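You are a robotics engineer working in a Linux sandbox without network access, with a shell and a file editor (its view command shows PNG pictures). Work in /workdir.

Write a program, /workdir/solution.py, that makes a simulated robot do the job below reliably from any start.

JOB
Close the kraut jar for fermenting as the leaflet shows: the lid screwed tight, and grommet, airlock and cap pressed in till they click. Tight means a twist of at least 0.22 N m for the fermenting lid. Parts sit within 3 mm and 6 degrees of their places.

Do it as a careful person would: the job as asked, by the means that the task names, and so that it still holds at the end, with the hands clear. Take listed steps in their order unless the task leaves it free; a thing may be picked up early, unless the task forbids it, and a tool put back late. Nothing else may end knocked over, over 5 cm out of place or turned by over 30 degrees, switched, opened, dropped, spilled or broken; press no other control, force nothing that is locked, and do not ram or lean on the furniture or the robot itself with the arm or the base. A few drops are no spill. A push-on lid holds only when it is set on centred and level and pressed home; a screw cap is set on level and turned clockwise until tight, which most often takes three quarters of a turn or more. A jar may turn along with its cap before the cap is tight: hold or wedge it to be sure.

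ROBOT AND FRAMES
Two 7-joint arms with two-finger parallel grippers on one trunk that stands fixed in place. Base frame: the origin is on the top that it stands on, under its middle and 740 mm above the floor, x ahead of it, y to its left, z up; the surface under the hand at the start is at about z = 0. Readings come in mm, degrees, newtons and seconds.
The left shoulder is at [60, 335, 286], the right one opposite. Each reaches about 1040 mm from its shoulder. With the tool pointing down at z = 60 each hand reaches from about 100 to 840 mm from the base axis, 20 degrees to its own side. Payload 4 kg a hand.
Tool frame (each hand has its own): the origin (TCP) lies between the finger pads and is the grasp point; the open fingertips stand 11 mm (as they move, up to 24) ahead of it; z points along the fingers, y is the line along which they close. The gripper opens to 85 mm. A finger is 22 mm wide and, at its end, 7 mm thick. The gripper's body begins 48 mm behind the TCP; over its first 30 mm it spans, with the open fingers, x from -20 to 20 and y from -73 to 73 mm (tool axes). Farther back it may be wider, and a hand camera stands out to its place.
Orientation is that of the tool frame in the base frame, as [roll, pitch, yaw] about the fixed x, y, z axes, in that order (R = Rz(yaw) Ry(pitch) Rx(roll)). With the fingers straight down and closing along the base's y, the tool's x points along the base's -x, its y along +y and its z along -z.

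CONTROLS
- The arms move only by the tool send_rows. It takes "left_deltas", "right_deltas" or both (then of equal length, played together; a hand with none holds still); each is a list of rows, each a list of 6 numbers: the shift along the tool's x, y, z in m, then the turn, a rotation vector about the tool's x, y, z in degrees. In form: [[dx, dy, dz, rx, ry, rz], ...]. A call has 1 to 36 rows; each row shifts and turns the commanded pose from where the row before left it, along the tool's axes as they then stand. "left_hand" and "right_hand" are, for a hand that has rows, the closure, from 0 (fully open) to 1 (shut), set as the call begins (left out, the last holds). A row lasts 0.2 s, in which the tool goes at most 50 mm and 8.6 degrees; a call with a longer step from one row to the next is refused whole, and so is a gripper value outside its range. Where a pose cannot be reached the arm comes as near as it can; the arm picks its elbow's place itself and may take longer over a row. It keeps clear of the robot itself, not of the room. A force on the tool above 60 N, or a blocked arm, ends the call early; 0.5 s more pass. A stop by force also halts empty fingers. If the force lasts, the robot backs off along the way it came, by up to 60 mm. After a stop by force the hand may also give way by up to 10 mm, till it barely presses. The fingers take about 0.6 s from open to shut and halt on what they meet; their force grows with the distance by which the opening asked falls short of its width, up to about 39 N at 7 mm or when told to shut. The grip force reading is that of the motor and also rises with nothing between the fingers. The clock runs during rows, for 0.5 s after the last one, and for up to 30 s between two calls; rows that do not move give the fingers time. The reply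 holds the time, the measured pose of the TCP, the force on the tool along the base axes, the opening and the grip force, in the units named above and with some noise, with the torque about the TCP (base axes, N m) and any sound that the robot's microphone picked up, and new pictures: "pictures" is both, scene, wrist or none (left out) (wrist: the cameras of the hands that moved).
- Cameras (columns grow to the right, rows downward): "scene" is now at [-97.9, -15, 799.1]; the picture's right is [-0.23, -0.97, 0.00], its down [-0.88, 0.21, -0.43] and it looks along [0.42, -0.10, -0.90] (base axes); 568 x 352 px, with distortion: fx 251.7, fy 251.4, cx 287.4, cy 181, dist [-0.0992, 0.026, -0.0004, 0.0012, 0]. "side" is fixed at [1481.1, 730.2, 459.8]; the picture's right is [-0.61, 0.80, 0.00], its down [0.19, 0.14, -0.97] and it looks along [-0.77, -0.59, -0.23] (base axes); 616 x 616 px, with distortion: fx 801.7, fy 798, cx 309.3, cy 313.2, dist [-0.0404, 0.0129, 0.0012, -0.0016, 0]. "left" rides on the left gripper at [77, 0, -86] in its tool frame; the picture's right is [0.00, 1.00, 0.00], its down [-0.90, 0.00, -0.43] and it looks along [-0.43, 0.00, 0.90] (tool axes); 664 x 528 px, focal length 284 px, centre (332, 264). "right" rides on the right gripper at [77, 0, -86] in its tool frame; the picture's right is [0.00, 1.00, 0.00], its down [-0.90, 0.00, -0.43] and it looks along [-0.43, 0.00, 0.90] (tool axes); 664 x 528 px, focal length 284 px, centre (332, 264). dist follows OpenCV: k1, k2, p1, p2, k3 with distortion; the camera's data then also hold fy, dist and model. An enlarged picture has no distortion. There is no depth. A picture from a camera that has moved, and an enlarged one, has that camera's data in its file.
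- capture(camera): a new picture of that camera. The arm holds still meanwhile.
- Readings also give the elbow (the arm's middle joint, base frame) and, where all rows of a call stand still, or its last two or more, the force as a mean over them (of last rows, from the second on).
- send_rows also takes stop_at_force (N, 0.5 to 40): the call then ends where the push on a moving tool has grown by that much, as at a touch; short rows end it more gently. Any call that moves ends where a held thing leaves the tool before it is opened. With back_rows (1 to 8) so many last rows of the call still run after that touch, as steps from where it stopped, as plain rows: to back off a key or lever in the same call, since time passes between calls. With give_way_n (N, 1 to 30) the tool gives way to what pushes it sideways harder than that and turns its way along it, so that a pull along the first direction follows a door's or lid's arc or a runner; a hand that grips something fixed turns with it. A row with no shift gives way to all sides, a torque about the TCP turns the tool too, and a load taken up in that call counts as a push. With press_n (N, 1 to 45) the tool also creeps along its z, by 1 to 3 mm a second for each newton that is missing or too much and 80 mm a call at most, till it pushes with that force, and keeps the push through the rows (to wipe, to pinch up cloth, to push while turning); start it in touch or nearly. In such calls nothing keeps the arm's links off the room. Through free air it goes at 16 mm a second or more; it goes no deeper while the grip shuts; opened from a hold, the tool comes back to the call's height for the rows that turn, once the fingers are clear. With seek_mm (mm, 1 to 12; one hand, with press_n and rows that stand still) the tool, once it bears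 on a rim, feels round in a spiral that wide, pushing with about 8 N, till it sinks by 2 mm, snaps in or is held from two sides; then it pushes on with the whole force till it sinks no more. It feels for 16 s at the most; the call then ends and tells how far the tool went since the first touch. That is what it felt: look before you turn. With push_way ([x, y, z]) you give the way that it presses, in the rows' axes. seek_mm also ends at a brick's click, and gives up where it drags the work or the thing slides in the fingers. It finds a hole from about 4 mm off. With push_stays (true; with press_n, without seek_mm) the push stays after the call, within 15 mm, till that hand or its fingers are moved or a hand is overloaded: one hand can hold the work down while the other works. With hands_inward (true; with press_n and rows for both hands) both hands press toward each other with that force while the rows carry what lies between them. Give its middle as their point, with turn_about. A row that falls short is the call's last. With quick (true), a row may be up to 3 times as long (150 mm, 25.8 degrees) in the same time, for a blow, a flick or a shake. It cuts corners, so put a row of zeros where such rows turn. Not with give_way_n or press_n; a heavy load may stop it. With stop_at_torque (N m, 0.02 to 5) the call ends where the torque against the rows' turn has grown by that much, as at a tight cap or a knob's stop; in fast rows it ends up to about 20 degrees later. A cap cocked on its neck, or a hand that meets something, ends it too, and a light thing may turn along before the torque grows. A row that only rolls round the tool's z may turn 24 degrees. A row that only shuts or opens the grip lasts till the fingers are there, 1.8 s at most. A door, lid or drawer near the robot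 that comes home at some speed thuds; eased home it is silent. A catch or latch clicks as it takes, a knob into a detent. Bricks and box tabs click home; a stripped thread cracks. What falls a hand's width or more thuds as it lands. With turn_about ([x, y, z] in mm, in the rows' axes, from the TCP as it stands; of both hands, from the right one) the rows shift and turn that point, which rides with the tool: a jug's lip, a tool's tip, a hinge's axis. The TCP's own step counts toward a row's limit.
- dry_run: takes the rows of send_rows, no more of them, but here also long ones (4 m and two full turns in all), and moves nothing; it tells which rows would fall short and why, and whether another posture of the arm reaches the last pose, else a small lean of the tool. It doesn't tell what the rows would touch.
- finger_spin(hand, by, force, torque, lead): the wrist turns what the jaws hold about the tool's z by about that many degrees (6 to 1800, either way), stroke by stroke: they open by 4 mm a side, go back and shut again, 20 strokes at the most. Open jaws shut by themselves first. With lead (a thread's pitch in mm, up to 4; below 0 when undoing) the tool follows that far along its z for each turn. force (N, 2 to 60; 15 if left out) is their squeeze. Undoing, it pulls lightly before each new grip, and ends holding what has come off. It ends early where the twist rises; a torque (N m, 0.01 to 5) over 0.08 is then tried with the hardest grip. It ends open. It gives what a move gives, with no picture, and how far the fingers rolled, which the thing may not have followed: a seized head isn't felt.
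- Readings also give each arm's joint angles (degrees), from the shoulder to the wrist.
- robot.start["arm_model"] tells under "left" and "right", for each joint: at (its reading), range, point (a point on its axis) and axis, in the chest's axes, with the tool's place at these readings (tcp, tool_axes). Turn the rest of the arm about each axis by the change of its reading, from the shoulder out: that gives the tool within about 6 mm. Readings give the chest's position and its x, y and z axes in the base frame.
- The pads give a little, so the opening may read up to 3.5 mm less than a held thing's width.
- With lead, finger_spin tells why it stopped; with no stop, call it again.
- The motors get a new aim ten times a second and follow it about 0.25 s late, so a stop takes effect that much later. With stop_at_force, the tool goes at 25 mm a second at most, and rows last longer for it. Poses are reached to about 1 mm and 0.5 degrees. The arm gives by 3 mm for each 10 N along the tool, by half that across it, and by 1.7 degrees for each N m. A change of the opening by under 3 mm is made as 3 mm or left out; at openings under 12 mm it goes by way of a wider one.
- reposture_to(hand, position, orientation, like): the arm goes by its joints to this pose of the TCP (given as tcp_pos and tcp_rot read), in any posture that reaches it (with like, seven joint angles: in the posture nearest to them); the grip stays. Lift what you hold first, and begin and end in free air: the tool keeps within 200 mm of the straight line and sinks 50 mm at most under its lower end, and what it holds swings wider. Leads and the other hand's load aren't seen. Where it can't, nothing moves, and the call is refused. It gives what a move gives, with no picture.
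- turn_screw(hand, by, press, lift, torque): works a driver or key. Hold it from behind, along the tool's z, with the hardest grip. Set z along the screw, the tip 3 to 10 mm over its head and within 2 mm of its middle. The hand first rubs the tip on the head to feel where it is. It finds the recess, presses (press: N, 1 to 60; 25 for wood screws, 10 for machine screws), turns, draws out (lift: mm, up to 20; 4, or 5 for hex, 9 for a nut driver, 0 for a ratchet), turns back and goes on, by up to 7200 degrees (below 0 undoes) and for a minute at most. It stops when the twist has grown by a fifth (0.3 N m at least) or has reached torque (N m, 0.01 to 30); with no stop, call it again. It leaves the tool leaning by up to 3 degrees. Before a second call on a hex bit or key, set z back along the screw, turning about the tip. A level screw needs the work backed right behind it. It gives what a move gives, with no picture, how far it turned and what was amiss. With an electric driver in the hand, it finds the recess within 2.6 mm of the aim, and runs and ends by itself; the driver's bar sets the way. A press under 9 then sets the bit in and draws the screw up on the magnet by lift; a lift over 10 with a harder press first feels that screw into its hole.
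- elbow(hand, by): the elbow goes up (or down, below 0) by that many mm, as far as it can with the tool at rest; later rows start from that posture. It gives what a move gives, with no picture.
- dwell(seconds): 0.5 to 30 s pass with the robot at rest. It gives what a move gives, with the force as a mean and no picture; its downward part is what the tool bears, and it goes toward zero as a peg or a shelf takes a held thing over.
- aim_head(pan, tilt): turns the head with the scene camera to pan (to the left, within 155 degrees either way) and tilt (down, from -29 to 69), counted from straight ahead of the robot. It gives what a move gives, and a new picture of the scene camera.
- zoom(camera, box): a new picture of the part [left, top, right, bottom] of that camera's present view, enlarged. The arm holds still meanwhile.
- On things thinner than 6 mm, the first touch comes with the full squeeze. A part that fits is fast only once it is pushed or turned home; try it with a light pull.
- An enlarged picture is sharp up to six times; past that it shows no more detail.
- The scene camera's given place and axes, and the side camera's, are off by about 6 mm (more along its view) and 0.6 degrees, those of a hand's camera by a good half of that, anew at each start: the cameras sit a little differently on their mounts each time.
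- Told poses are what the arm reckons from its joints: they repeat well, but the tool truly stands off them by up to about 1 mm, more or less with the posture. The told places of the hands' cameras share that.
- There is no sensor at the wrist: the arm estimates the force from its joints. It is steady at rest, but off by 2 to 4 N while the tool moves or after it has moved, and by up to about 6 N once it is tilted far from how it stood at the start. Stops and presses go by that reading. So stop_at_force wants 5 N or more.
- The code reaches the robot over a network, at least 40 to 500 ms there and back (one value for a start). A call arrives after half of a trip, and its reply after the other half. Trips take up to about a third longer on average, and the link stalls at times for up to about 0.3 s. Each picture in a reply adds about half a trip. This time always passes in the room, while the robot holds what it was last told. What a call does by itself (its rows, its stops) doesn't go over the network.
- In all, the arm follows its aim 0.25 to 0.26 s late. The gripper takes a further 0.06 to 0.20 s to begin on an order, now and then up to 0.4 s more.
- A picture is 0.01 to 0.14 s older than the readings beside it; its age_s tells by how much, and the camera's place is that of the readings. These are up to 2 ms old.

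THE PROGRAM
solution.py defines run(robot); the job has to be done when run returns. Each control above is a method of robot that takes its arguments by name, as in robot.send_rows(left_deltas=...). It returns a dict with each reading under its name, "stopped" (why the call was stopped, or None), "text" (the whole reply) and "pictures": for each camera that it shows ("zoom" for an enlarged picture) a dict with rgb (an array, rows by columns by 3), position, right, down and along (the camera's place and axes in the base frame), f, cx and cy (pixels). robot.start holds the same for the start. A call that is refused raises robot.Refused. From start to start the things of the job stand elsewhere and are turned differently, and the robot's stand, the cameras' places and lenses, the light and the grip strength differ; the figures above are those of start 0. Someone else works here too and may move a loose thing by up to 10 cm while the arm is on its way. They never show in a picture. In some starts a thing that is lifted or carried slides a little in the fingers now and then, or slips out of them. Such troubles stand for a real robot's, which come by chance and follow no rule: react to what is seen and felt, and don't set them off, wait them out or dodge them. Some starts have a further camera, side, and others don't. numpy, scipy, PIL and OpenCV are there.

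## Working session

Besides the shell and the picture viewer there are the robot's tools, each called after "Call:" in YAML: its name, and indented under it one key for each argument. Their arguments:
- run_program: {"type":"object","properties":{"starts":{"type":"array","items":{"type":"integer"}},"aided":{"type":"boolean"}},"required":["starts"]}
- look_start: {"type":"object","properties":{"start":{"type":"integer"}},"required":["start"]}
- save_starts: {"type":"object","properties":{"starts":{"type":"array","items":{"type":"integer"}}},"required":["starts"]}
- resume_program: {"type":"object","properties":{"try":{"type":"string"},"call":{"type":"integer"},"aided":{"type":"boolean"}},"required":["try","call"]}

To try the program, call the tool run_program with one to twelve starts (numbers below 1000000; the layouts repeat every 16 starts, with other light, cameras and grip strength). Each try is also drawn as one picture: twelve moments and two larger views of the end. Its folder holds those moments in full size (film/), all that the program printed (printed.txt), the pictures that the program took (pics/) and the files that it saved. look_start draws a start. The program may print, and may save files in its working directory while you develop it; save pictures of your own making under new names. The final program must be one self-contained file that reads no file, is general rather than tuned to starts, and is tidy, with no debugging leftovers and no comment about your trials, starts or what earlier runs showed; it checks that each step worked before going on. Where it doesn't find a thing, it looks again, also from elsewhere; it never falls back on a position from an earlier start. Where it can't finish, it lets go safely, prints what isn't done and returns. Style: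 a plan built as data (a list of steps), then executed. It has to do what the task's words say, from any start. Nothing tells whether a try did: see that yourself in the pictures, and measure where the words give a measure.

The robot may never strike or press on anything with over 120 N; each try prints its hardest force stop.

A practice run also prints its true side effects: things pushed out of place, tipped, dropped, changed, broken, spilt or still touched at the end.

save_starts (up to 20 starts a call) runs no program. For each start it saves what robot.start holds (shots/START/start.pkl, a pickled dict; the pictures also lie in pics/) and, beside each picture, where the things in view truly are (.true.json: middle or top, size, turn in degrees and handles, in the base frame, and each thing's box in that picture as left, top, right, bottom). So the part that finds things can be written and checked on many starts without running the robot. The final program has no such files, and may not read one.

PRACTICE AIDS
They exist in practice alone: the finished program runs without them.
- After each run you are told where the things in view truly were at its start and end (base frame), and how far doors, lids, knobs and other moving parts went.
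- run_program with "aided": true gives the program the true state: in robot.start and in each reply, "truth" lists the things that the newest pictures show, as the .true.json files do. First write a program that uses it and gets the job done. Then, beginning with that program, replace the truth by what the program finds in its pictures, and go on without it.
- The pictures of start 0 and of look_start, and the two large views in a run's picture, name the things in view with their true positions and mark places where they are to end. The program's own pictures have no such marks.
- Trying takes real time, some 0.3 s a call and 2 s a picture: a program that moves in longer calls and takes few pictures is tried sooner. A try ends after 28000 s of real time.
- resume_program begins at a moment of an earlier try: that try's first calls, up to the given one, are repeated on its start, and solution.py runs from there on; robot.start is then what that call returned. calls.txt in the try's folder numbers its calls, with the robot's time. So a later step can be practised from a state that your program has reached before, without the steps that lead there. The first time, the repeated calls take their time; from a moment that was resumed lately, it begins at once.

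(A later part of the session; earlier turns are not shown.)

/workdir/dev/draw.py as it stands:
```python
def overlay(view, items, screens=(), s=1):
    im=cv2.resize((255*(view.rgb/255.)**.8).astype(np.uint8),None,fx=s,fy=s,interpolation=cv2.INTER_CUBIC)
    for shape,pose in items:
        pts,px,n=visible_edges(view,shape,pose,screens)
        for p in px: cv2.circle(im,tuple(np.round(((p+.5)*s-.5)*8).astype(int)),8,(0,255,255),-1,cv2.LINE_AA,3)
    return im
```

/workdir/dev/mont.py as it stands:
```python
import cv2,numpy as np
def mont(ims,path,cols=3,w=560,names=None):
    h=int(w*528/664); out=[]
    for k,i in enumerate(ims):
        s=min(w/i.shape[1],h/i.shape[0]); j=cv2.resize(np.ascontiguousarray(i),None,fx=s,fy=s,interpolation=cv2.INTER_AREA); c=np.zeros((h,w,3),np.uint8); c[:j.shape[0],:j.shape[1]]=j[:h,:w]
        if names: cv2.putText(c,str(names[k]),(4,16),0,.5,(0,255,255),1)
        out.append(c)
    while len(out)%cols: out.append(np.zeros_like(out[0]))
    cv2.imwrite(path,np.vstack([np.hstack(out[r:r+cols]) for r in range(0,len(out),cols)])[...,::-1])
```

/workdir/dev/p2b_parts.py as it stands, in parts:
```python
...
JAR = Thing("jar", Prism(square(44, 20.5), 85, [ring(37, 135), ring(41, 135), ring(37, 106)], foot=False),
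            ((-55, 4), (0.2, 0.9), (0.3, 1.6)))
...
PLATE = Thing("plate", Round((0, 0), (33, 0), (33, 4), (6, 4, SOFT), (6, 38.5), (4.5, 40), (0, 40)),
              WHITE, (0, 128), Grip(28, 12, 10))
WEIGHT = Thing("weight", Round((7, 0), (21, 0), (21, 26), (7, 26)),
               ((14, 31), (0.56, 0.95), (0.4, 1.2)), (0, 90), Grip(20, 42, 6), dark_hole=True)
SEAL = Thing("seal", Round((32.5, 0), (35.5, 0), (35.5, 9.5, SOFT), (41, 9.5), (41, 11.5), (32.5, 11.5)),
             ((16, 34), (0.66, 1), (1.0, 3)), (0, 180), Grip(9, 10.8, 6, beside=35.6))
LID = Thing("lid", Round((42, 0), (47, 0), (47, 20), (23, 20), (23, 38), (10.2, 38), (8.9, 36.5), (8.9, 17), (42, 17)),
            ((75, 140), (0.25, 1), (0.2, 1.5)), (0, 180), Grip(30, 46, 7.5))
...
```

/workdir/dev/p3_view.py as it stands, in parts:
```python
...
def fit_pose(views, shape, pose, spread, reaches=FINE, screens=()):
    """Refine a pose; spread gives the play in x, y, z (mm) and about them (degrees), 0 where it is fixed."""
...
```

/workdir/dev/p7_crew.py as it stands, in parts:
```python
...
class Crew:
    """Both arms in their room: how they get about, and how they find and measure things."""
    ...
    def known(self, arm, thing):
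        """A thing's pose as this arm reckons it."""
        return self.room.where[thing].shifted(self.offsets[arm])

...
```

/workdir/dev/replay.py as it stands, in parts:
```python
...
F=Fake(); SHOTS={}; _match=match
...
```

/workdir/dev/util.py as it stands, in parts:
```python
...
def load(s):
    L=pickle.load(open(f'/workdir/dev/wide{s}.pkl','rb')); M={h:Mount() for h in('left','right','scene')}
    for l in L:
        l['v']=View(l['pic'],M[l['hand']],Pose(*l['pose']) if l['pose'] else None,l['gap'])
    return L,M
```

```bash
cd /workdir/dev; sed -n 13,32p ../runs/016_start7/printed.txt | cut -c1-150; for s in 0 1 2; do echo == $s; grep -E "inspect|snap|pop|: " ../runs/016_start$s/printed.txt | grep -v "changed by" | cut -c1-130; done
```

```text
  #41 t118 plan plate left cost 3 lean 0 open 30 [ 19.  30.   0. 102.   0.  48.  -4.]
  #45 t161 measure left plate 0.86 [479.7 186.8   0. ] tilt 0.0 change [-2.   0.2  0. ]
  #48 t166 grip plate 12.1 43.9 [479.7 186.6  42.9] [-0.  -0.  42.9]
  #52 t171 in hand plate 0.74 slid [-0.1 -0.2  0.3] tipped [-0.   0.3  0. ] gap 12.1
  #55 t174 in hand plate 0.69 slid [ 0.3  0.3 -0.2] tipped [-0.  0. -0.] gap 12.1
     #57 send_rows [439.0, -10.5, 127.9] F [-1.1, 0.5, 2.7] gap 12.1   stopped in row 31 (left hand): the force on the tool changed by as much as was 
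  #64 t193 inspect plate 0.86 [439.  -10.3  84.7] tilt 0.1 from jar [-0.3  0.3]
the plate is in place
  #64 t193 plan weight left cost 20 lean 15 open 60 [ 18.  29.   0. 110. -23.  39. -90.]
  #68 t205 measure left weight 0.95 [449.3  99.8   0. ] tilt 0.0 change [-1.3  0.2  0. ]
  #71 t212 grip weight 41.9 43.7 [449.1 102.   38.6] [ 7.9  0.1 37.9]
  #75 t217 in hand weight 0.94 slid [-0.2  1.5  0.5] tipped [-0.3  0.1  0.4] gap 41.9
  #77 t218 measure left plate 0.87 [439.3 -10.8  84.8] tilt 0.2 change [ 0.4 -0.5  0.1]
  #79 t219 in hand weight 0.94 slid [ 0.5 -0.1  0.4] tipped [-0.   0.1 -0. ] gap 41.9
  #88 t234 inspect weight 0.83 [432.8  -7.9  87.9] tilt 0.1 from jar [-6.4  2.7]
weight: it sits 7.1 mm off the middle, 0 degrees askew and -1.1 mm high
  #88 t234 plan weight left cost 0 lean 0 open 60 [42. 31. -0. 83.  0. 66.  3.]
  #91 t237 measure left weight 0.87 [432.7  -8.1  87.7] tilt 0.3 change [-0.1 -0.2 -0.2]
     #93 send_rows [432.0, -7.7, 154.0] F [-2.1, 1.3, 2.3] gap 60.5   stopped in row 13 (left hand): the force on the tool changed by as much as was a
  #95 t242 measure left cap 0.85 [355.5 132.    0. ] tilt 0.0 change [-0.7  0.   0. ]
== 0
  #64 t199 inspect plate 0.76 [388.6 -59.7  84.1] tilt 0.3 from jar [-0.2 -0. ]
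  #88 t240 inspect weight 0.82 [387. -59.  88.] tilt 0.8 from jar [-1.7  0.2]
  #111 t277 inspect seal 0.77 [388.8 -58.8 131.2] tilt 0.2 from jar [0.1 0.4]
     #118 send_rows press 8 [389.4, -58.1, 157.4] F [1.1, 1.5, -0.9] gap 67.2   stopped in row 5 (right hand): the held thing left
  #125 t299 inspect seal 0.74 [389.1 -58.9 126.1] tilt 0.4 from jar [0.3 0.3]
     #132 send_rows press 8 [388.6, -59.1, 157.9] F [0.5, 0.5, 0.3] gap 57.6   stopped in row 5 (right hand): the held thing left 
  #139 t320 inspect seal 0.75 [389.5 -58.9 126. ] tilt 0.4 from jar [0.7 0.3]
     #146 send_rows press 8 [390.7, -57.2, 157.3] F [1.2, 0.1, -1.3] gap 67.2   stopped in row 5 (right hand): the held thing left
  #153 t342 inspect seal 0.74 [389.6 -58.6 126.1] tilt 0.4 from jar [0.8 0.6]
  #177 t377 inspect lid 0.61 [389.2 -59.5 127.1] tilt 0.6 from jar [ 0.4 -0.3]
  #188 t448 inspect lid 0.72 [388.4 -60.  121.1] tilt 0.4 from jar [-0.3 -0.8]
  #214 t495 inspect grommet 0.90 [389.1 -60.  150.2] tilt 0.3 from jar [ 0.4 -0.3]
     #219 send_rows press 25 [389.3, -60.0, 193.8] F [-5.1, 5.3, 24.8] gap 0.0 snap  
  #226 t515 inspect grommet 0.88 [389.1 -59.8 149.1] tilt 0.2 from jar [ 0.3 -0.1]
     #249 send_rows press 32 [389.9, -49.1, 197.6] F [1.5, 0.4, 32.2] gap 38.4 snap  
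  #261 t581 inspect cup 0.96 [389.1 -60.1 149.4] tilt 0.1 from jar [ 0.4 -0.4]
  #286 t620 inspect bell 0.90 [388.6 -59.7 184.6] tilt 0.5 from jar [-0.1 -0. ]
     #308 send_rows press 22 [389.0, -59.5, 234.2] F [-1.2, -5.1, 20.6] gap 45.6 snap, pop  
  #316 t668 inspect cap 0.80 [388.7 -59.3 210.3] tilt 1.1 from jar [-0.1 -0.1]
== 1
plate: the fingers shut to 0 mm and not on the plate
plate: it is no longer where it was
  #89 t261 inspect plate 0.83 [389.5 -60.9  84.4] tilt 0.2 from jar [-0.7 -0.6]
  #113 t304 inspect weight 0.90 [386.7 -59.9  88.9] tilt 0.4 from jar [-1.6 -1.3]
  #136 t340 inspect seal 0.71 [388.9 -57.7 134.1] tilt 0.8 from jar [0.7 0.8]
     #143 send_rows press 8 [390.1, -55.5, 156.6] F [-0.2, 1.6, -2.1] gap 67.6   stopped in row 5 (right hand): the held thing lef
  #150 t363 inspect seal 0.88 [388.7 -58.7 126.1] tilt 0.8 from jar [ 0.4 -0.2]
  #174 t404 inspect lid 0.87 [389.6 -59.8 127.5] tilt 0.3 from jar [-0.6  0.5]
  #185 t475 inspect lid 0.87 [390.2 -60.1 121.7] tilt 0.3 from jar [-0.   0.2]
     #204 send_rows press 12 [387.8, -58.9, 186.0] F [-3.7, 3.7, 10.6] gap 28.3 snap  
  #212 t526 inspect grommet 0.91 [390.1 -59.9 149.8] tilt 0.4 from jar [-0.2  0.4]
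     #233 send_rows press 22 [370.3, -53.4, 195.8] F [-5.3, 1.8, 22.2] gap 38.0 snap  
  #243 t586 inspect cup 0.94 [388.3 -58.4 150.4] tilt 0.1 from jar [0.  0.1]
  #267 t627 inspect bell 0.84 [388.6 -59.8 185.3] tilt 0.2 from jar [ 0.3 -1.3]
     #288 send_rows press 32 [388.7, -58.3, 234.3] F [-6.8, -4.4, 31.9] gap 45.6 snap, pop  
  #296 t675 inspect cap 0.89 [388.4 -58.6 210.4] tilt 0.7 from jar [ 0.1 -0. ]
== 2
  #62 t198 inspect plate 0.91 [ 405.2 -106.5   84.5] tilt 0.1 from jar [-0.3 -0.6]
  #86 t243 inspect weight 0.88 [ 404.1 -108.    88.9] tilt 0.1 from jar [ 0.4 -1.5]
  #108 t279 inspect seal 0.88 [ 403.5 -107.3  133.5] tilt 0.6 from jar [-0.2 -0.8]
     #116 send_rows [402.3, -108.5, 196.2] F [-0.4, 0.0, 1.3] gap 66.8   stopped in row 2 (right hand): the held thing left the to
  #122 t302 inspect seal 0.94 [ 404.4 -106.6  126.3] tilt 0.5 from jar [ 0.7 -0.1]
  #161 t391 inspect lid 0.84 [ 403.8 -106.4  128. ] tilt 0.5 from jar [0.1 0.1]
  #172 t463 inspect lid 0.88 [ 403.5 -106.6  121.7] tilt 0.3 from jar [-0.2 -0.1]
     #191 send_rows press 22 [404.5, -107.3, 185.4] F [-7.3, -0.9, 22.1] gap 27.6 snap  
  #200 t508 inspect grommet 0.91 [ 403.6 -106.6  149.7] tilt 0.8 from jar [-0.1 -0.2]
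     #224 send_rows press 22 [394.7, -103.5, 197.0] F [-2.2, 0.6, 22.3] gap 38.4 snap  
  #237 t583 inspect cup 0.97 [ 403.7 -106.7  149.9] tilt 0.2 from jar [-0.  -0.2]
  #261 t621 inspect bell 0.81 [ 404.8 -104.4  185.1] tilt 0.5 from jar [1.1 2. ]
     #281 send_rows press 22 [404.6, -107.5, 233.9] F [-6.0, -3.0, 21.1] gap 45.6 snap  
  #289 t665 inspect cap 0.94 [ 404.3 -106.5  210.7] tilt 0.1 from jar [ 0.6 -0. ]
```

View /workdir/runs/016_start0/film.png

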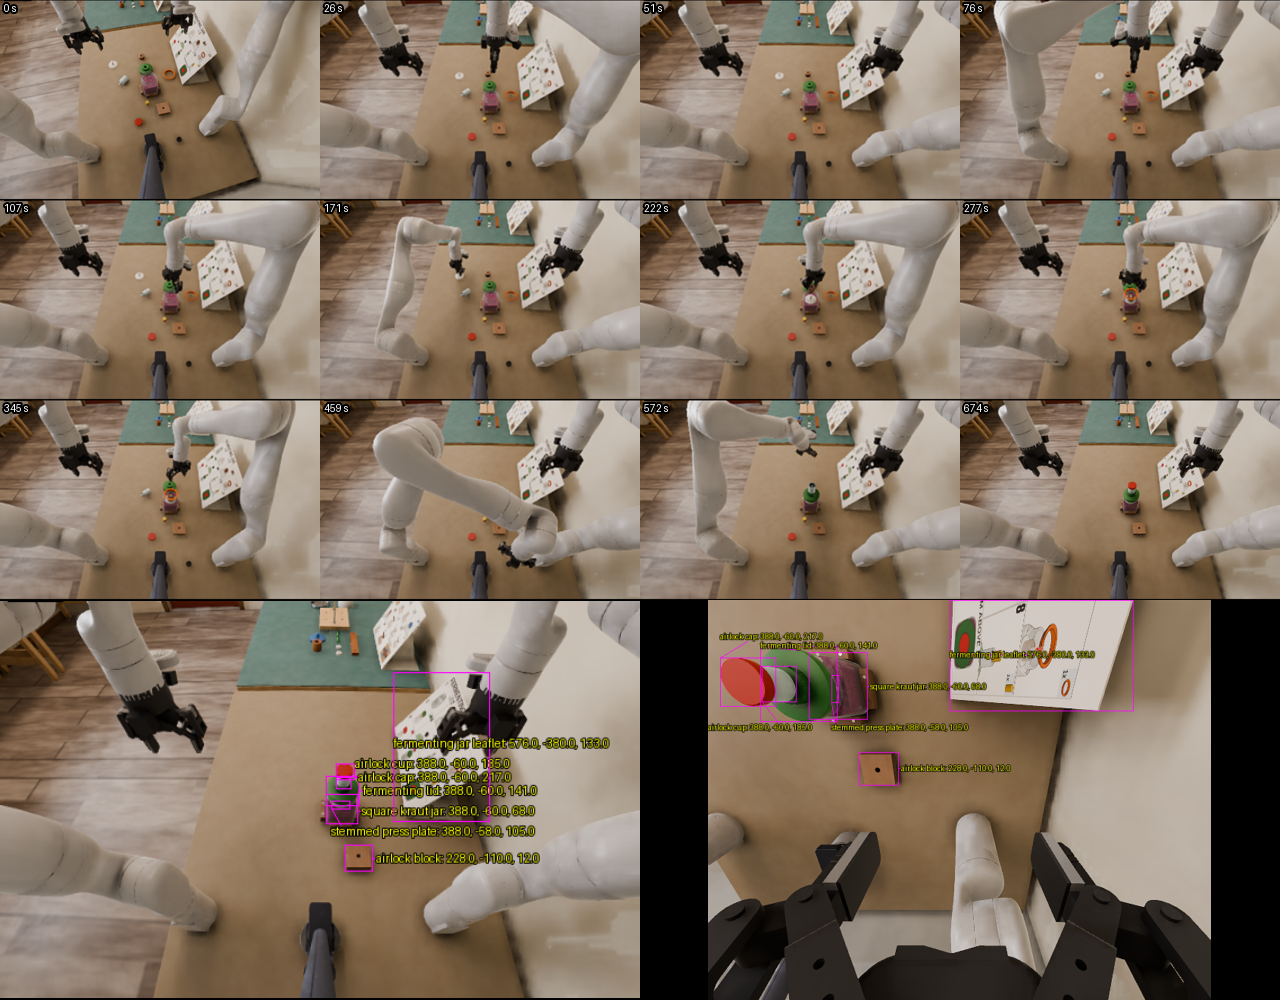

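```bash
cd /workdir/dev; cat > calls.py <<'EOF'
import sys,pickle,glob,numpy as np
from scipy.spatial.transform import Rotation as Ro
np.set_printoptions(precision=2,suppress=True,linewidth=200)
L=pickle.load(open(glob.glob('/workdir/runs/%s*'%sys.argv[1])[0]+'/rec.pkl','rb'))
for i in range(int(sys.argv[2]),int(sys.argv[3])+1):
    n,k,r=L[i]
    if isinstance(r,str): print(i,n,r); continue
    h=k.get('hand') or ('left' if 'left_deltas' in k or k.get('camera')=='left' else 'right')
    R=Ro.from_euler('xyz',r[h+'_tcp_rot'],degrees=True).as_matrix(); rows=k.get(h+'_deltas')
    print(i,n[:5],h[0],r['t'],r[h+'_tcp_pos'],'x',R[:,0],'z',R[:,2],'F',r[h+'_wrist_force'],'T',r[h+'_ft_torque'],'gap',r[h+'_finger_gap'],rows and len(rows),{a:b for a,b in k.items() if a in('press_n','stop_at_force',h+'_hand')},r.get('heard') or '',str(r.get('stopped') or '')[:60])
EOF
python calls.py 016_start7 77 85; python calls.py 016_start0 304 311;  python calls.py 016_start1 284 291; python replay.py 016_start7 92 70 | tail -1
```

```text
304 send_ r 648.7 [388.2, -59.2, 253.5] x [ 0.71  0.71 -0.  ] z [-0.  0. -1.] F [1.8, -0.2, -1.4] T [0.07, 0.29, -0.02] gap 45.6 3 {'stop_at_force': 8}  
305 send_ r 651.1 [388.6, -59.7, 242.2] x [ 0.71  0.71 -0.01] z [-0.   -0.01 -1.  ] F [2.6, -0.8, -1.6] T [0.06, 0.46, -0.08] gap 45.6 11 {'stop_at_force': 6}  stopped in row 9 (right hand): the force on the tool changed
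306 send_ r 652.0 [388.6, -59.7, 242.6] x [ 0.71  0.71 -0.01] z [-0.   -0.01 -1.  ] F [2.5, -0.9, -1.7] T [0.06, 0.47, -0.09] gap 45.6 1 {'right_hand': 1.0}  
307 send_ r 653.6 [388.8, -59.7, 235.2] x [ 0.71  0.71 -0.01] z [-0.   -0.01 -1.  ] F [-1.1, -4.2, 12.3] T [0.06, 0.41, -0.09] gap 45.6 5 {'press_n': 12}  
308 send_ r 655.3 [389.0, -59.5, 234.2] x [ 0.71  0.71 -0.01] z [-0.   -0.01 -1.  ] F [-1.2, -5.1, 20.6] T [-0.09, 0.5, -0.02] gap 45.6 5 {'press_n': 22} snap, pop 
309 send_ r 656.9 [389.2, -59.2, 234.2] x [ 0.71  0.71 -0.01] z [-0.   -0.01 -1.  ] F [0.1, -2.3, 8.5] T [-0.11, 0.42, -0.06] gap 45.6 5 {'press_n': 8}  
310 send_ r 658.5 [389.1, -59.0, 234.2] x [ 0.71  0.71 -0.01] z [-0.   -0.01 -1.  ] F [2.0, 0.5, -1.0] T [-0.06, 0.35, -0.08] gap 55.6 1 {'right_hand': 0.3411764705882353}  
311 send_ r 659.8 [387.7, -59.3, 290.9] x [ 0.71  0.71 -0.  ] z [-0. -0. -1.] F [2.9, -1.3, -3.0] T [0.24, 0.51, -0.13] gap 55.6 3 {}  
284 send_ r 655.0 [388.3, -59.2, 242.8] x [0.71 0.71 0.  ] z [-0.  0. -1.] F [-1.3, 1.3, -1.8] T [-0.16, -0.15, 0.0] gap 46.0 11 {'stop_at_force': 6}  stopped in row 8 (right hand): the force on the tool changed
285 send_ r 656.0 [388.4, -59.1, 243.1] x [0.71 0.71 0.  ] z [-0.  0. -1.] F [-1.2, 1.4, -1.7] T [-0.17, -0.14, 0.0] gap 46.0 1 {'right_hand': 1.0}  
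286 send_ r 657.7 [388.4, -58.9, 235.5] x [0.71 0.71 0.01] z [ 0.    0.01 -1.  ] F [-2.1, -1.6, 12.1] T [0.0, 0.06, 0.12] gap 46.0 5 {'press_n': 12}  
287 send_ r 659.4 [388.3, -58.8, 235.3] x [0.71 0.71 0.01] z [ 0.01  0.   -1.  ] F [-4.1, -3.6, 20.6] T [-0.06, 0.12, 0.19] gap 46.0 5 {'press_n': 22}  
288 send_ r 661.1 [388.7, -58.3, 234.3] x [0.71 0.71 0.01] z [ 0.01  0.01 -1.  ] F [-6.8, -4.4, 31.9] T [-0.26, 0.09, 0.13] gap 45.6 5 {'press_n': 32} snap, pop 
289 send_ r 662.9 [388.8, -58.3, 234.3] x [0.71 0.71 0.01] z [ 0.  0. -1.] F [-1.4, 0.8, 6.9] T [-0.22, -0.01, 0.07] gap 45.6 5 {'press_n': 8}  
290 send_ r 664.6 [388.7, -58.3, 234.2] x [0.71 0.71 0.  ] z [ 0. -0. -1.] F [0.6, 1.5, -1.6] T [-0.13, 0.05, 0.12] gap 56.8 1 {'right_hand': 0.3411764705882353}  
291 send_ r 666.0 [388.8, -59.6, 290.2] x [0.71 0.71 0.  ] z [ 0.  0. -1.] F [0.0, 1.8, -4.1] T [-0.18, -0.01, 0.01] gap 56.8 3 {}  
6 overlaysTraceback (most recent call last):
  File "/workdir/dev/calls.py", line 9, in <module>
    R=Ro.from_euler('xyz',r[h+'_tcp_rot'],degrees=True).as_matrix(); rows=k.get(h+'_deltas')
                          ~^^^^^^^^^^^^^^
KeyError: 'left_tcp_rot'
```

View /tmp/r0.png

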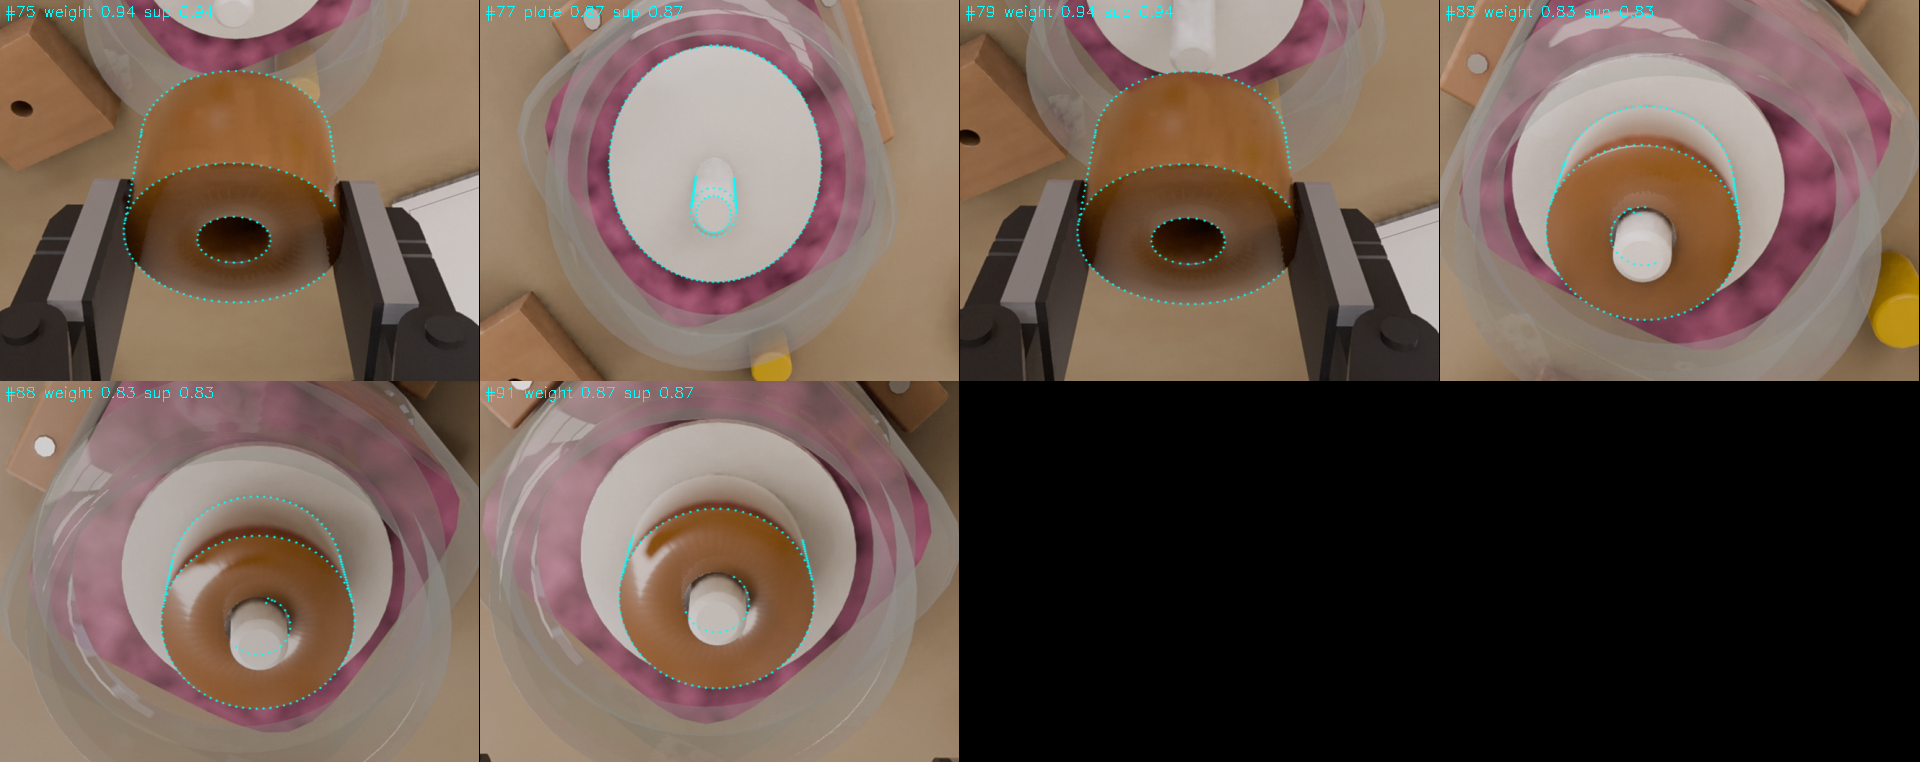

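```bash
cd /workdir/dev; sed -i "s/    if isinstance(r,str): print(i,n,r); continue/    if isinstance(r,str) or n in('zoom','capture'): print(i,n,r if isinstance(r,str) else ''); continue/" calls.py; python calls.py 016_start7 78 84 | cut -c1-200
cat > t10.py <<'EOF'
exec(open('/workdir/dev/replay.py').read().split("try: run(F)")[0])
_fr=fit_raised; J=[None]
_ins=Crew.inspect; _init=Crew.__init__
def init(s,r): _init(s,r); J[0]=s
Crew.__init__=init
def fit_raised(views,shape,pose,screens,**k):
    r=_fr(views,shape,pose,screens,**k); s=J[0]; arm=s.active
    if shape in (PLATE.shape,WEIGHT.shape,SEAL.shape):
        jar=s.known(arm,JAR); o=[]
        for th in (PLATE,WEIGHT):
            if th in s.room.stack:
                p=_fr(views,th.shape,s.known(arm,th),[(x.shape,s.known(arm,x)) for x in s.room.stack if x not in(th,JAR)]+[x for x in screens if x[0] is LID.shape],play=.5); o.append('%s %s'%(th.name,(p.p-jar.p)[:2]))
        jf=fit_pose(views,JAR.shape,jar,(1,1,0,0,0,1),(1.2,.8,.6,.4,.4))
        print('DRIFT',F.i,len(views),arm.side,*o,'jarfit',(jf.p-jar.p)[:2],'seal %s'%(r.p-jar.p)[:2] if shape is SEAL.shape else '')
    return r
try: run(F)
except End: pass
EOF
for s in 0 1; do python t10.py 016_start$s 182 > /tmp/d$s.txt & done; wait; grep -h DRIFT /tmp/d0.txt; echo; grep -h DRIFT /tmp/d1.txt
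cat > /workdir/solution.py <<'EOF'
import numpy as np
def run(robot):
    Z=[0]*6
    def go(name,rows,**k):
        r=robot.send_rows(right_deltas=rows,**k); print(name,r['right_tcp_pos'],r.get('right_mean force') or r['right_wrist_force'],r['right_finger_gap'],r.get('heard') or '',str(r['stopped'] or '')[:50]); return r
    go('down',[[0,0,.014,0,0,0]]*4)
    go('shut',[Z],right_hand=1)
    for i in range(14): go('pull',[[0,0,-.0015,0,0,0],Z,Z,Z])
EOF
```

```text
78 send_ l 219.2 [439.1, -7.9, 195.7] x [ 0.48  0.84 -0.26] z [-0.14 -0.22 -0.96] F [0.0, 0.4, 0.1] T [-0.06, -0.12, 0.04] gap 41.9 2 {}  
79 zoom 
80 send_ l 220.5 [439.7, -8.3, 182.3] x [ 0.48  0.84 -0.26] z [-0.14 -0.22 -0.97] F [-0.2, 0.6, -0.2] T [-0.21, -0.04, 0.05] gap 41.9 3 {'stop_at_force': 8}  
81 send_ l 223.8 [439.7, -8.0, 156.4] x [ 0.48  0.84 -0.26] z [-0.14 -0.22 -0.97] F [0.1, 0.1, -0.5] T [-0.04, -0.1, 0.15] gap 41.9 14 {'stop_at_force': 6}  
82 send_ l 224.8 [439.7, -8.0, 156.4] x [ 0.48  0.84 -0.26] z [-0.14 -0.22 -0.97] F [0.1, 0.1, 0.2] T [-0.06, -0.1, 0.13] gap 52.0 1 {'left_hand': 0.388235294117647}  
83 send_ l 225.9 [439.4, -7.9, 220.9] x [ 0.48  0.84 -0.26] z [-0.14 -0.22 -0.97] F [-1.3, 0.2, 1.1] T [-0.07, -0.29, -0.18] gap 52.0 3 {}  
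84 send_ l 226.9 [439.4, -7.9, 220.4] x [ 0.48  0.84 -0.26] z [-0.14 -0.22 -0.97] F [-1.3, -0.4, 1.4] T [0.03, -0.29, -0.09] gap 85.1 1 {'left_hand': 0.0}  
DRIFT 64 2 left plate [-0.2 -0. ] jarfit [0.3 0.4] 
DRIFT 77 1 right plate [-0.8 -0.4] jarfit [-0.4 -0. ] 
DRIFT 88 2 right plate [-0.8  0.2] weight [-1.7  0.2] jarfit [0.1 0.1] 
DRIFT 111 2 right plate [-1.2  0.4] weight [-2.2  0.4] jarfit [-0.  -0.1] seal [0.1 0.4]
DRIFT 125 2 right plate [-1.   0.1] weight [-1.9  0.2] jarfit [-0.  -0.1] seal [0.3 0.3]
DRIFT 139 2 right plate [-0.3  0.2] weight [-1.2  0.2] jarfit [ 0.4 -0.1] seal [0.7 0.3]
DRIFT 153 2 right plate [-0.3  0.6] weight [-1.2  0.6] jarfit [0.4 0.1] seal [0.8 0.6]
DRIFT 166 1 right plate [-0.6  0.5] weight [-1.   0.6] jarfit [0.1 0. ] seal [0.6 0.6]

DRIFT 89 2 left plate [-0.7 -0.6] jarfit [0.3 0.2] 
DRIFT 102 1 right plate [-0.6 -1.6] jarfit [ 0.2 -0.7] 
DRIFT 113 2 right plate [-0.7 -1. ] weight [-1.6 -1.3] jarfit [-0.1 -0.2] 
DRIFT 136 2 right plate [ 0.1 -0.9] weight [-0.7 -1. ] jarfit [-0.1 -0.1] seal [0.7 0.8]
DRIFT 150 2 right plate [-0.6 -0.8] weight [-1.5 -1.1] jarfit [ 0.2 -0.3] seal [ 0.4 -0.2]
DRIFT 163 1 left plate [0.3 0.4] weight [-0.4  0.2] jarfit [-0.   0.1] seal [1.6 1.5]
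```

Call:
resume_program:
  try: "016_start0"
  call: 311

```text
start 0: the program ran to its end; ended at 683 s after 16 calls; force stops 0; side effects: kraut cap is still touched; picture: runs/017_start0/film.png
truly, at the start (base frame, mm): stemmed press plate middle [653.0, 164.0, 20.0], turned -170.0 degrees; stoneware weight middle [666.0, -51.0, 13.0], turned -132.0 degrees; lip seal middle [470.0, -209.0, 6.0], turned 5.0 degrees; airlock bell middle [284.0, -23.0, 16.0], turned -47.0 degrees; fermenting lid middle [547.0, -61.0, 19.0], turned 113.0 degrees; rubber grommet middle [29.0, -151.0, 10.0], turned -166.0 degrees; airlock cup middle [479.0, 106.0, 19.0], turned 65.0 degrees; airlock cap middle [180.0, 49.0, 7.0], turned -87.0 degrees; fermenting jar leaflet middle [576.0, -380.0, 133.0], turned 177.0 degrees; square kraut jar middle [388.0, -60.0, 68.0], turned 180.0 degrees; airlock block middle [228.0, -110.0, 12.0], turned 180.0 degrees
truly, at the end (base frame, mm): stemmed press plate middle [388.0, -58.0, 105.0], turned 176.0 degrees; stoneware weight middle [388.0, -58.0, 102.0], turned -117.0 degrees; lip seal middle [389.0, -60.0, 132.0], turned -23.0 degrees; airlock bell middle [385.0, -58.0, 222.0], turned -33.0 degrees; fermenting lid middle [388.0, -60.0, 141.0], turned -60.0 degrees; rubber grommet middle [388.0, -60.0, 181.0], turned 179.0 degrees; airlock cup middle [388.0, -60.0, 206.0], turned 82.0 degrees; airlock cap middle [387.0, -60.0, 238.0], turned -118.0 degrees; square kraut jar middle [388.0, -60.0, 68.0], turned -179.0 degrees; airlock block middle [228.0, -110.0, 12.0], turned 180.0 degrees; fermenting jar leaflet middle [576.0, -380.0, 133.0], turned 177.0 degrees
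down [387.9, -59.3, 233.6] [1.0, 0.3, -1.5] 55.6  
shut [387.8, -59.4, 234.0] [1.16, 0.31, -1.37] 45.6  
pull [388.1, -59.4, 235.2] [1.39, -0.24, -1.5] 45.6  
pull [387.8, -59.7, 237.2] [1.28, -0.17, -2.33] 45.6  
pull [387.9, -59.7, 238.0] [0.88, -0.18, -2.45] 45.6  
pull [387.7, -59.6, 239.9] [1.12, 0.21, -3.05] 45.6  
pull [387.7, -59.6, 241.6] [0.89, 0.76, -3.19] 45.6  
pull [387.5, -59.7, 243.2] [-0.02, 0.64, -2.9] 45.6  
pull [387.7, -59.8, 244.7] [0.09, 1.53, -3.01] 45.6  
pull [387.5, -59.7, 245.6] [1.1, 1.3, -3.33] 45.6  
pull [387.5, -59.9, 247.4] [1.23, 1.0, -4.01] 45.6  
pull [387.5, -59.8, 249.2] [1.87, -0.18, -4.14] 45.6  
pull [387.5, -60.0, 251.0] [1.69, -0.36, -3.65] 45.6  
pull [387.4, -60.0, 251.6] [1.25, 0.08, -3.91] 45.6  
pull [387.4, -59.8, 253.5] [1.63, -0.47, -3.08] 45.6  
pull [387.6, -59.8, 255.2] [2.71, -0.27, -3.13] 45.6
```

```bash
cd /workdir
cat > /workdir/solution.py <<'EOF'
import numpy as np
def run(robot):
    Z=[0]*6; last=dict(robot.start)
    def go(name,rows,**k):
        r=robot.send_rows(right_deltas=rows,**k); last.update(r); print(name,r['right_tcp_pos'],r.get('right_mean force') or r['right_wrist_force'],r['right_finger_gap'],r.get('heard') or '',str(r['stopped'] or '')[:30]); return r
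    if last['right_finger_gap']<50:
        go('open',[Z],right_hand=.3); go('up',[[0,0,-.025,0,0,0]]*2)
    go('shut',[Z],right_hand=1)
    go('down',[[0,0,.002,0,0,0]]*30,stop_at_force=6)
    for f in (15,25,35,45,8): go('press %d'%f,[Z]*5,press_n=f)
    go('up',[[0,0,-.025,0,0,0]]*2); go('open',[Z],right_hand=.3)
    d=(last['right_tcp_pos'][2]-234)/1000
    go('down',[[0,0,d/4,0,0,0]]*4)
    go('shut',[Z],right_hand=1)
    for i in range(6): go('pull',[[0,0,-.0015,0,0,0],Z,Z,Z])
EOF
```

```text
(no output)
```

Call:
resume_program:
  try: "016_start0"
  call: 311

```text
start 0: the program ran to its end; ended at 689 s after 17 calls; force stops 0; side effects: kraut cap is still touched; picture: runs/018_start0/film.png
truly, at the start (base frame, mm): stemmed press plate middle [653.0, 164.0, 20.0], turned -170.0 degrees; stoneware weight middle [666.0, -51.0, 13.0], turned -132.0 degrees; lip seal middle [470.0, -209.0, 6.0], turned 5.0 degrees; airlock bell middle [284.0, -23.0, 16.0], turned -47.0 degrees; fermenting lid middle [547.0, -61.0, 19.0], turned 113.0 degrees; rubber grommet middle [29.0, -151.0, 10.0], turned -166.0 degrees; airlock cup middle [479.0, 106.0, 19.0], turned 65.0 degrees; airlock cap middle [180.0, 49.0, 7.0], turned -87.0 degrees; fermenting jar leaflet middle [576.0, -380.0, 133.0], turned 177.0 degrees; square kraut jar middle [388.0, -60.0, 68.0], turned 180.0 degrees; airlock block middle [228.0, -110.0, 12.0], turned 180.0 degrees
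truly, at the end (base frame, mm): stemmed press plate middle [388.0, -58.0, 105.0], turned 176.0 degrees; stoneware weight middle [388.0, -57.0, 102.0], turned -117.0 degrees; fermenting lid middle [388.0, -60.0, 141.0], turned -60.0 degrees; rubber grommet middle [388.0, -60.0, 169.0], turned 179.0 degrees; airlock cup middle [388.0, -59.0, 194.0], turned 82.0 degrees; airlock cap middle [388.0, -59.0, 226.0], turned -118.0 degrees; square kraut jar middle [388.0, -60.0, 68.0], turned -179.0 degrees; airlock block middle [228.0, -110.0, 12.0], turned 180.0 degrees; fermenting jar leaflet middle [576.0, -380.0, 133.0], turned 177.0 degrees
shut [387.9, -59.2, 290.4] [3.13, -1.13, -2.16] 0.0  
down [387.7, -59.1, 247.7] [0.9, 0.2, 0.3] 0.0  stopped in row 24 (right hand)
press 15 [387.9, -59.0, 247.3] [-1.64, -2.0, 13.46] 0.0  
press 25 [387.9, -59.0, 247.2] [-3.78, -3.89, 23.88] 0.0  
press 35 [388.2, -59.2, 246.9] [-5.77, -5.55, 33.62] 0.0  
press 45 [388.1, -59.2, 246.8] [-7.8, -7.25, 43.54] 0.0  
press 8 [388.2, -59.3, 247.2] [-1.61, -1.91, 14.48] 0.0  
up [387.8, -59.7, 293.2] [0.0, 1.0, -2.0] 0.0  
open [387.9, -59.7, 292.8] [0.18, 0.76, -1.82] 60.0  
down [387.5, -59.3, 233.7] [0.9, -0.3, 0.1] 60.0  
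shut [387.6, -59.4, 234.2] [0.51, -0.59, 0.39] 45.6  
pull [387.6, -59.5, 235.2] [1.0, -0.74, 0.57] 45.6  
pull [387.7, -59.3, 237.1] [1.9, 0.26, -0.97] 45.6  
pull [387.7, -59.4, 238.9] [1.91, 0.13, -1.18] 45.6  
pull [387.3, -59.3, 239.6] [2.29, 0.08, -1.39] 45.6  
pull [387.7, -59.4, 241.2] [1.71, -0.12, -1.71] 45.6  
pull [387.4, -59.6, 242.8] [1.95, -0.58, -2.17] 45.6
```

Call:
resume_program:
  try: "016_start1"
  call: 284

```text
start 1: the program ran to its end; ended at 689 s after 19 calls; force stops 0; side effects: kraut cap is still touched; picture: runs/019_start1/film.png
truly, at the start (base frame, mm): stemmed press plate middle [340.0, 56.0, 20.0], turned -13.0 degrees; stoneware weight middle [661.0, -137.0, 13.0], turned -99.0 degrees; lip seal middle [500.0, -100.0, 6.0], turned -97.0 degrees; airlock bell middle [422.0, -159.0, 16.0], turned -86.0 degrees; fermenting lid middle [543.0, 99.0, 19.0], turned -13.0 degrees; rubber grommet middle [190.0, -6.0, 10.0], turned -88.0 degrees; airlock cup middle [256.0, -43.0, 19.0], turned -64.0 degrees; airlock cap middle [110.0, 119.0, 7.0], turned -154.0 degrees; square kraut jar middle [388.0, -60.0, 68.0], turned 180.0 degrees; airlock block middle [228.0, -110.0, 12.0], turned 180.0 degrees; fermenting jar leaflet middle [646.0, -382.0, 133.0], turned -179.0 degrees
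truly, at the end (base frame, mm): stemmed press plate middle [389.0, -59.0, 110.0], turned -26.0 degrees; stoneware weight middle [389.0, -59.0, 107.0], turned -66.0 degrees; lip seal middle [388.0, -60.0, 137.0], turned -97.0 degrees; airlock bell middle [388.0, -61.0, 206.0], turned -37.0 degrees; fermenting lid middle [388.0, -60.0, 146.0], turned 146.0 degrees; rubber grommet middle [388.0, -60.0, 165.0], turned 62.0 degrees; airlock cup middle [388.0, -60.0, 190.0], turned 136.0 degrees; airlock cap middle [388.0, -60.0, 222.0], turned 149.0 degrees; square kraut jar middle [388.0, -60.0, 72.0], turned -179.0 degrees; airlock block middle [228.0, -110.0, 12.0], turned 180.0 degrees; fermenting jar leaflet middle [646.0, -382.0, 133.0], turned -179.0 degrees
open [388.4, -59.2, 243.3] [-1.23, 1.31, -1.62] 59.7  
up [388.6, -59.2, 293.7] [-1.3, -0.6, -2.0] 59.7  
shut [388.5, -58.7, 293.3] [-0.64, -0.86, -2.47] 0.0  
down [389.3, -58.7, 247.9] [-1.9, -0.3, 1.2] 0.0  stopped in row 25 (right hand)
press 15 [389.3, -58.6, 247.4] [-3.04, -2.29, 13.28] 0.0  
press 25 [389.3, -58.6, 246.3] [-4.83, -4.08, 22.79] 0.0 snap, pop 
press 35 [389.2, -58.5, 246.2] [-5.77, -6.52, 33.29] 0.0 snap 
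press 45 [389.2, -58.5, 246.1] [-7.8, -8.25, 43.33] 0.0  
press 8 [389.2, -58.5, 246.5] [-2.03, -3.06, 14.72] 0.0  
up [389.0, -58.8, 292.8] [-1.2, 0.9, -1.5] 0.0  
open [389.1, -58.7, 292.3] [-1.15, 0.78, -1.51] 60.0  
down [388.8, -58.8, 233.2] [-0.1, 0.6, 1.2] 60.0  
shut [388.6, -58.6, 233.6] [-0.95, 0.23, 0.42] 45.6  
pull [388.5, -58.6, 233.6] [-0.79, 0.27, -2.41] 45.2  
pull [388.5, -58.7, 233.7] [-0.46, 0.67, -8.21] 45.2  
pull [388.3, -58.8, 233.8] [-0.08, -0.78, -12.14] 45.2  
pull [388.6, -59.3, 236.1] [2.2, -0.16, -12.62] 45.2  
pull [388.7, -59.1, 237.2] [1.74, 0.31, -12.88] 45.2  
pull [388.6, -59.3, 238.7] [0.11, 0.96, -11.63] 45.2
```

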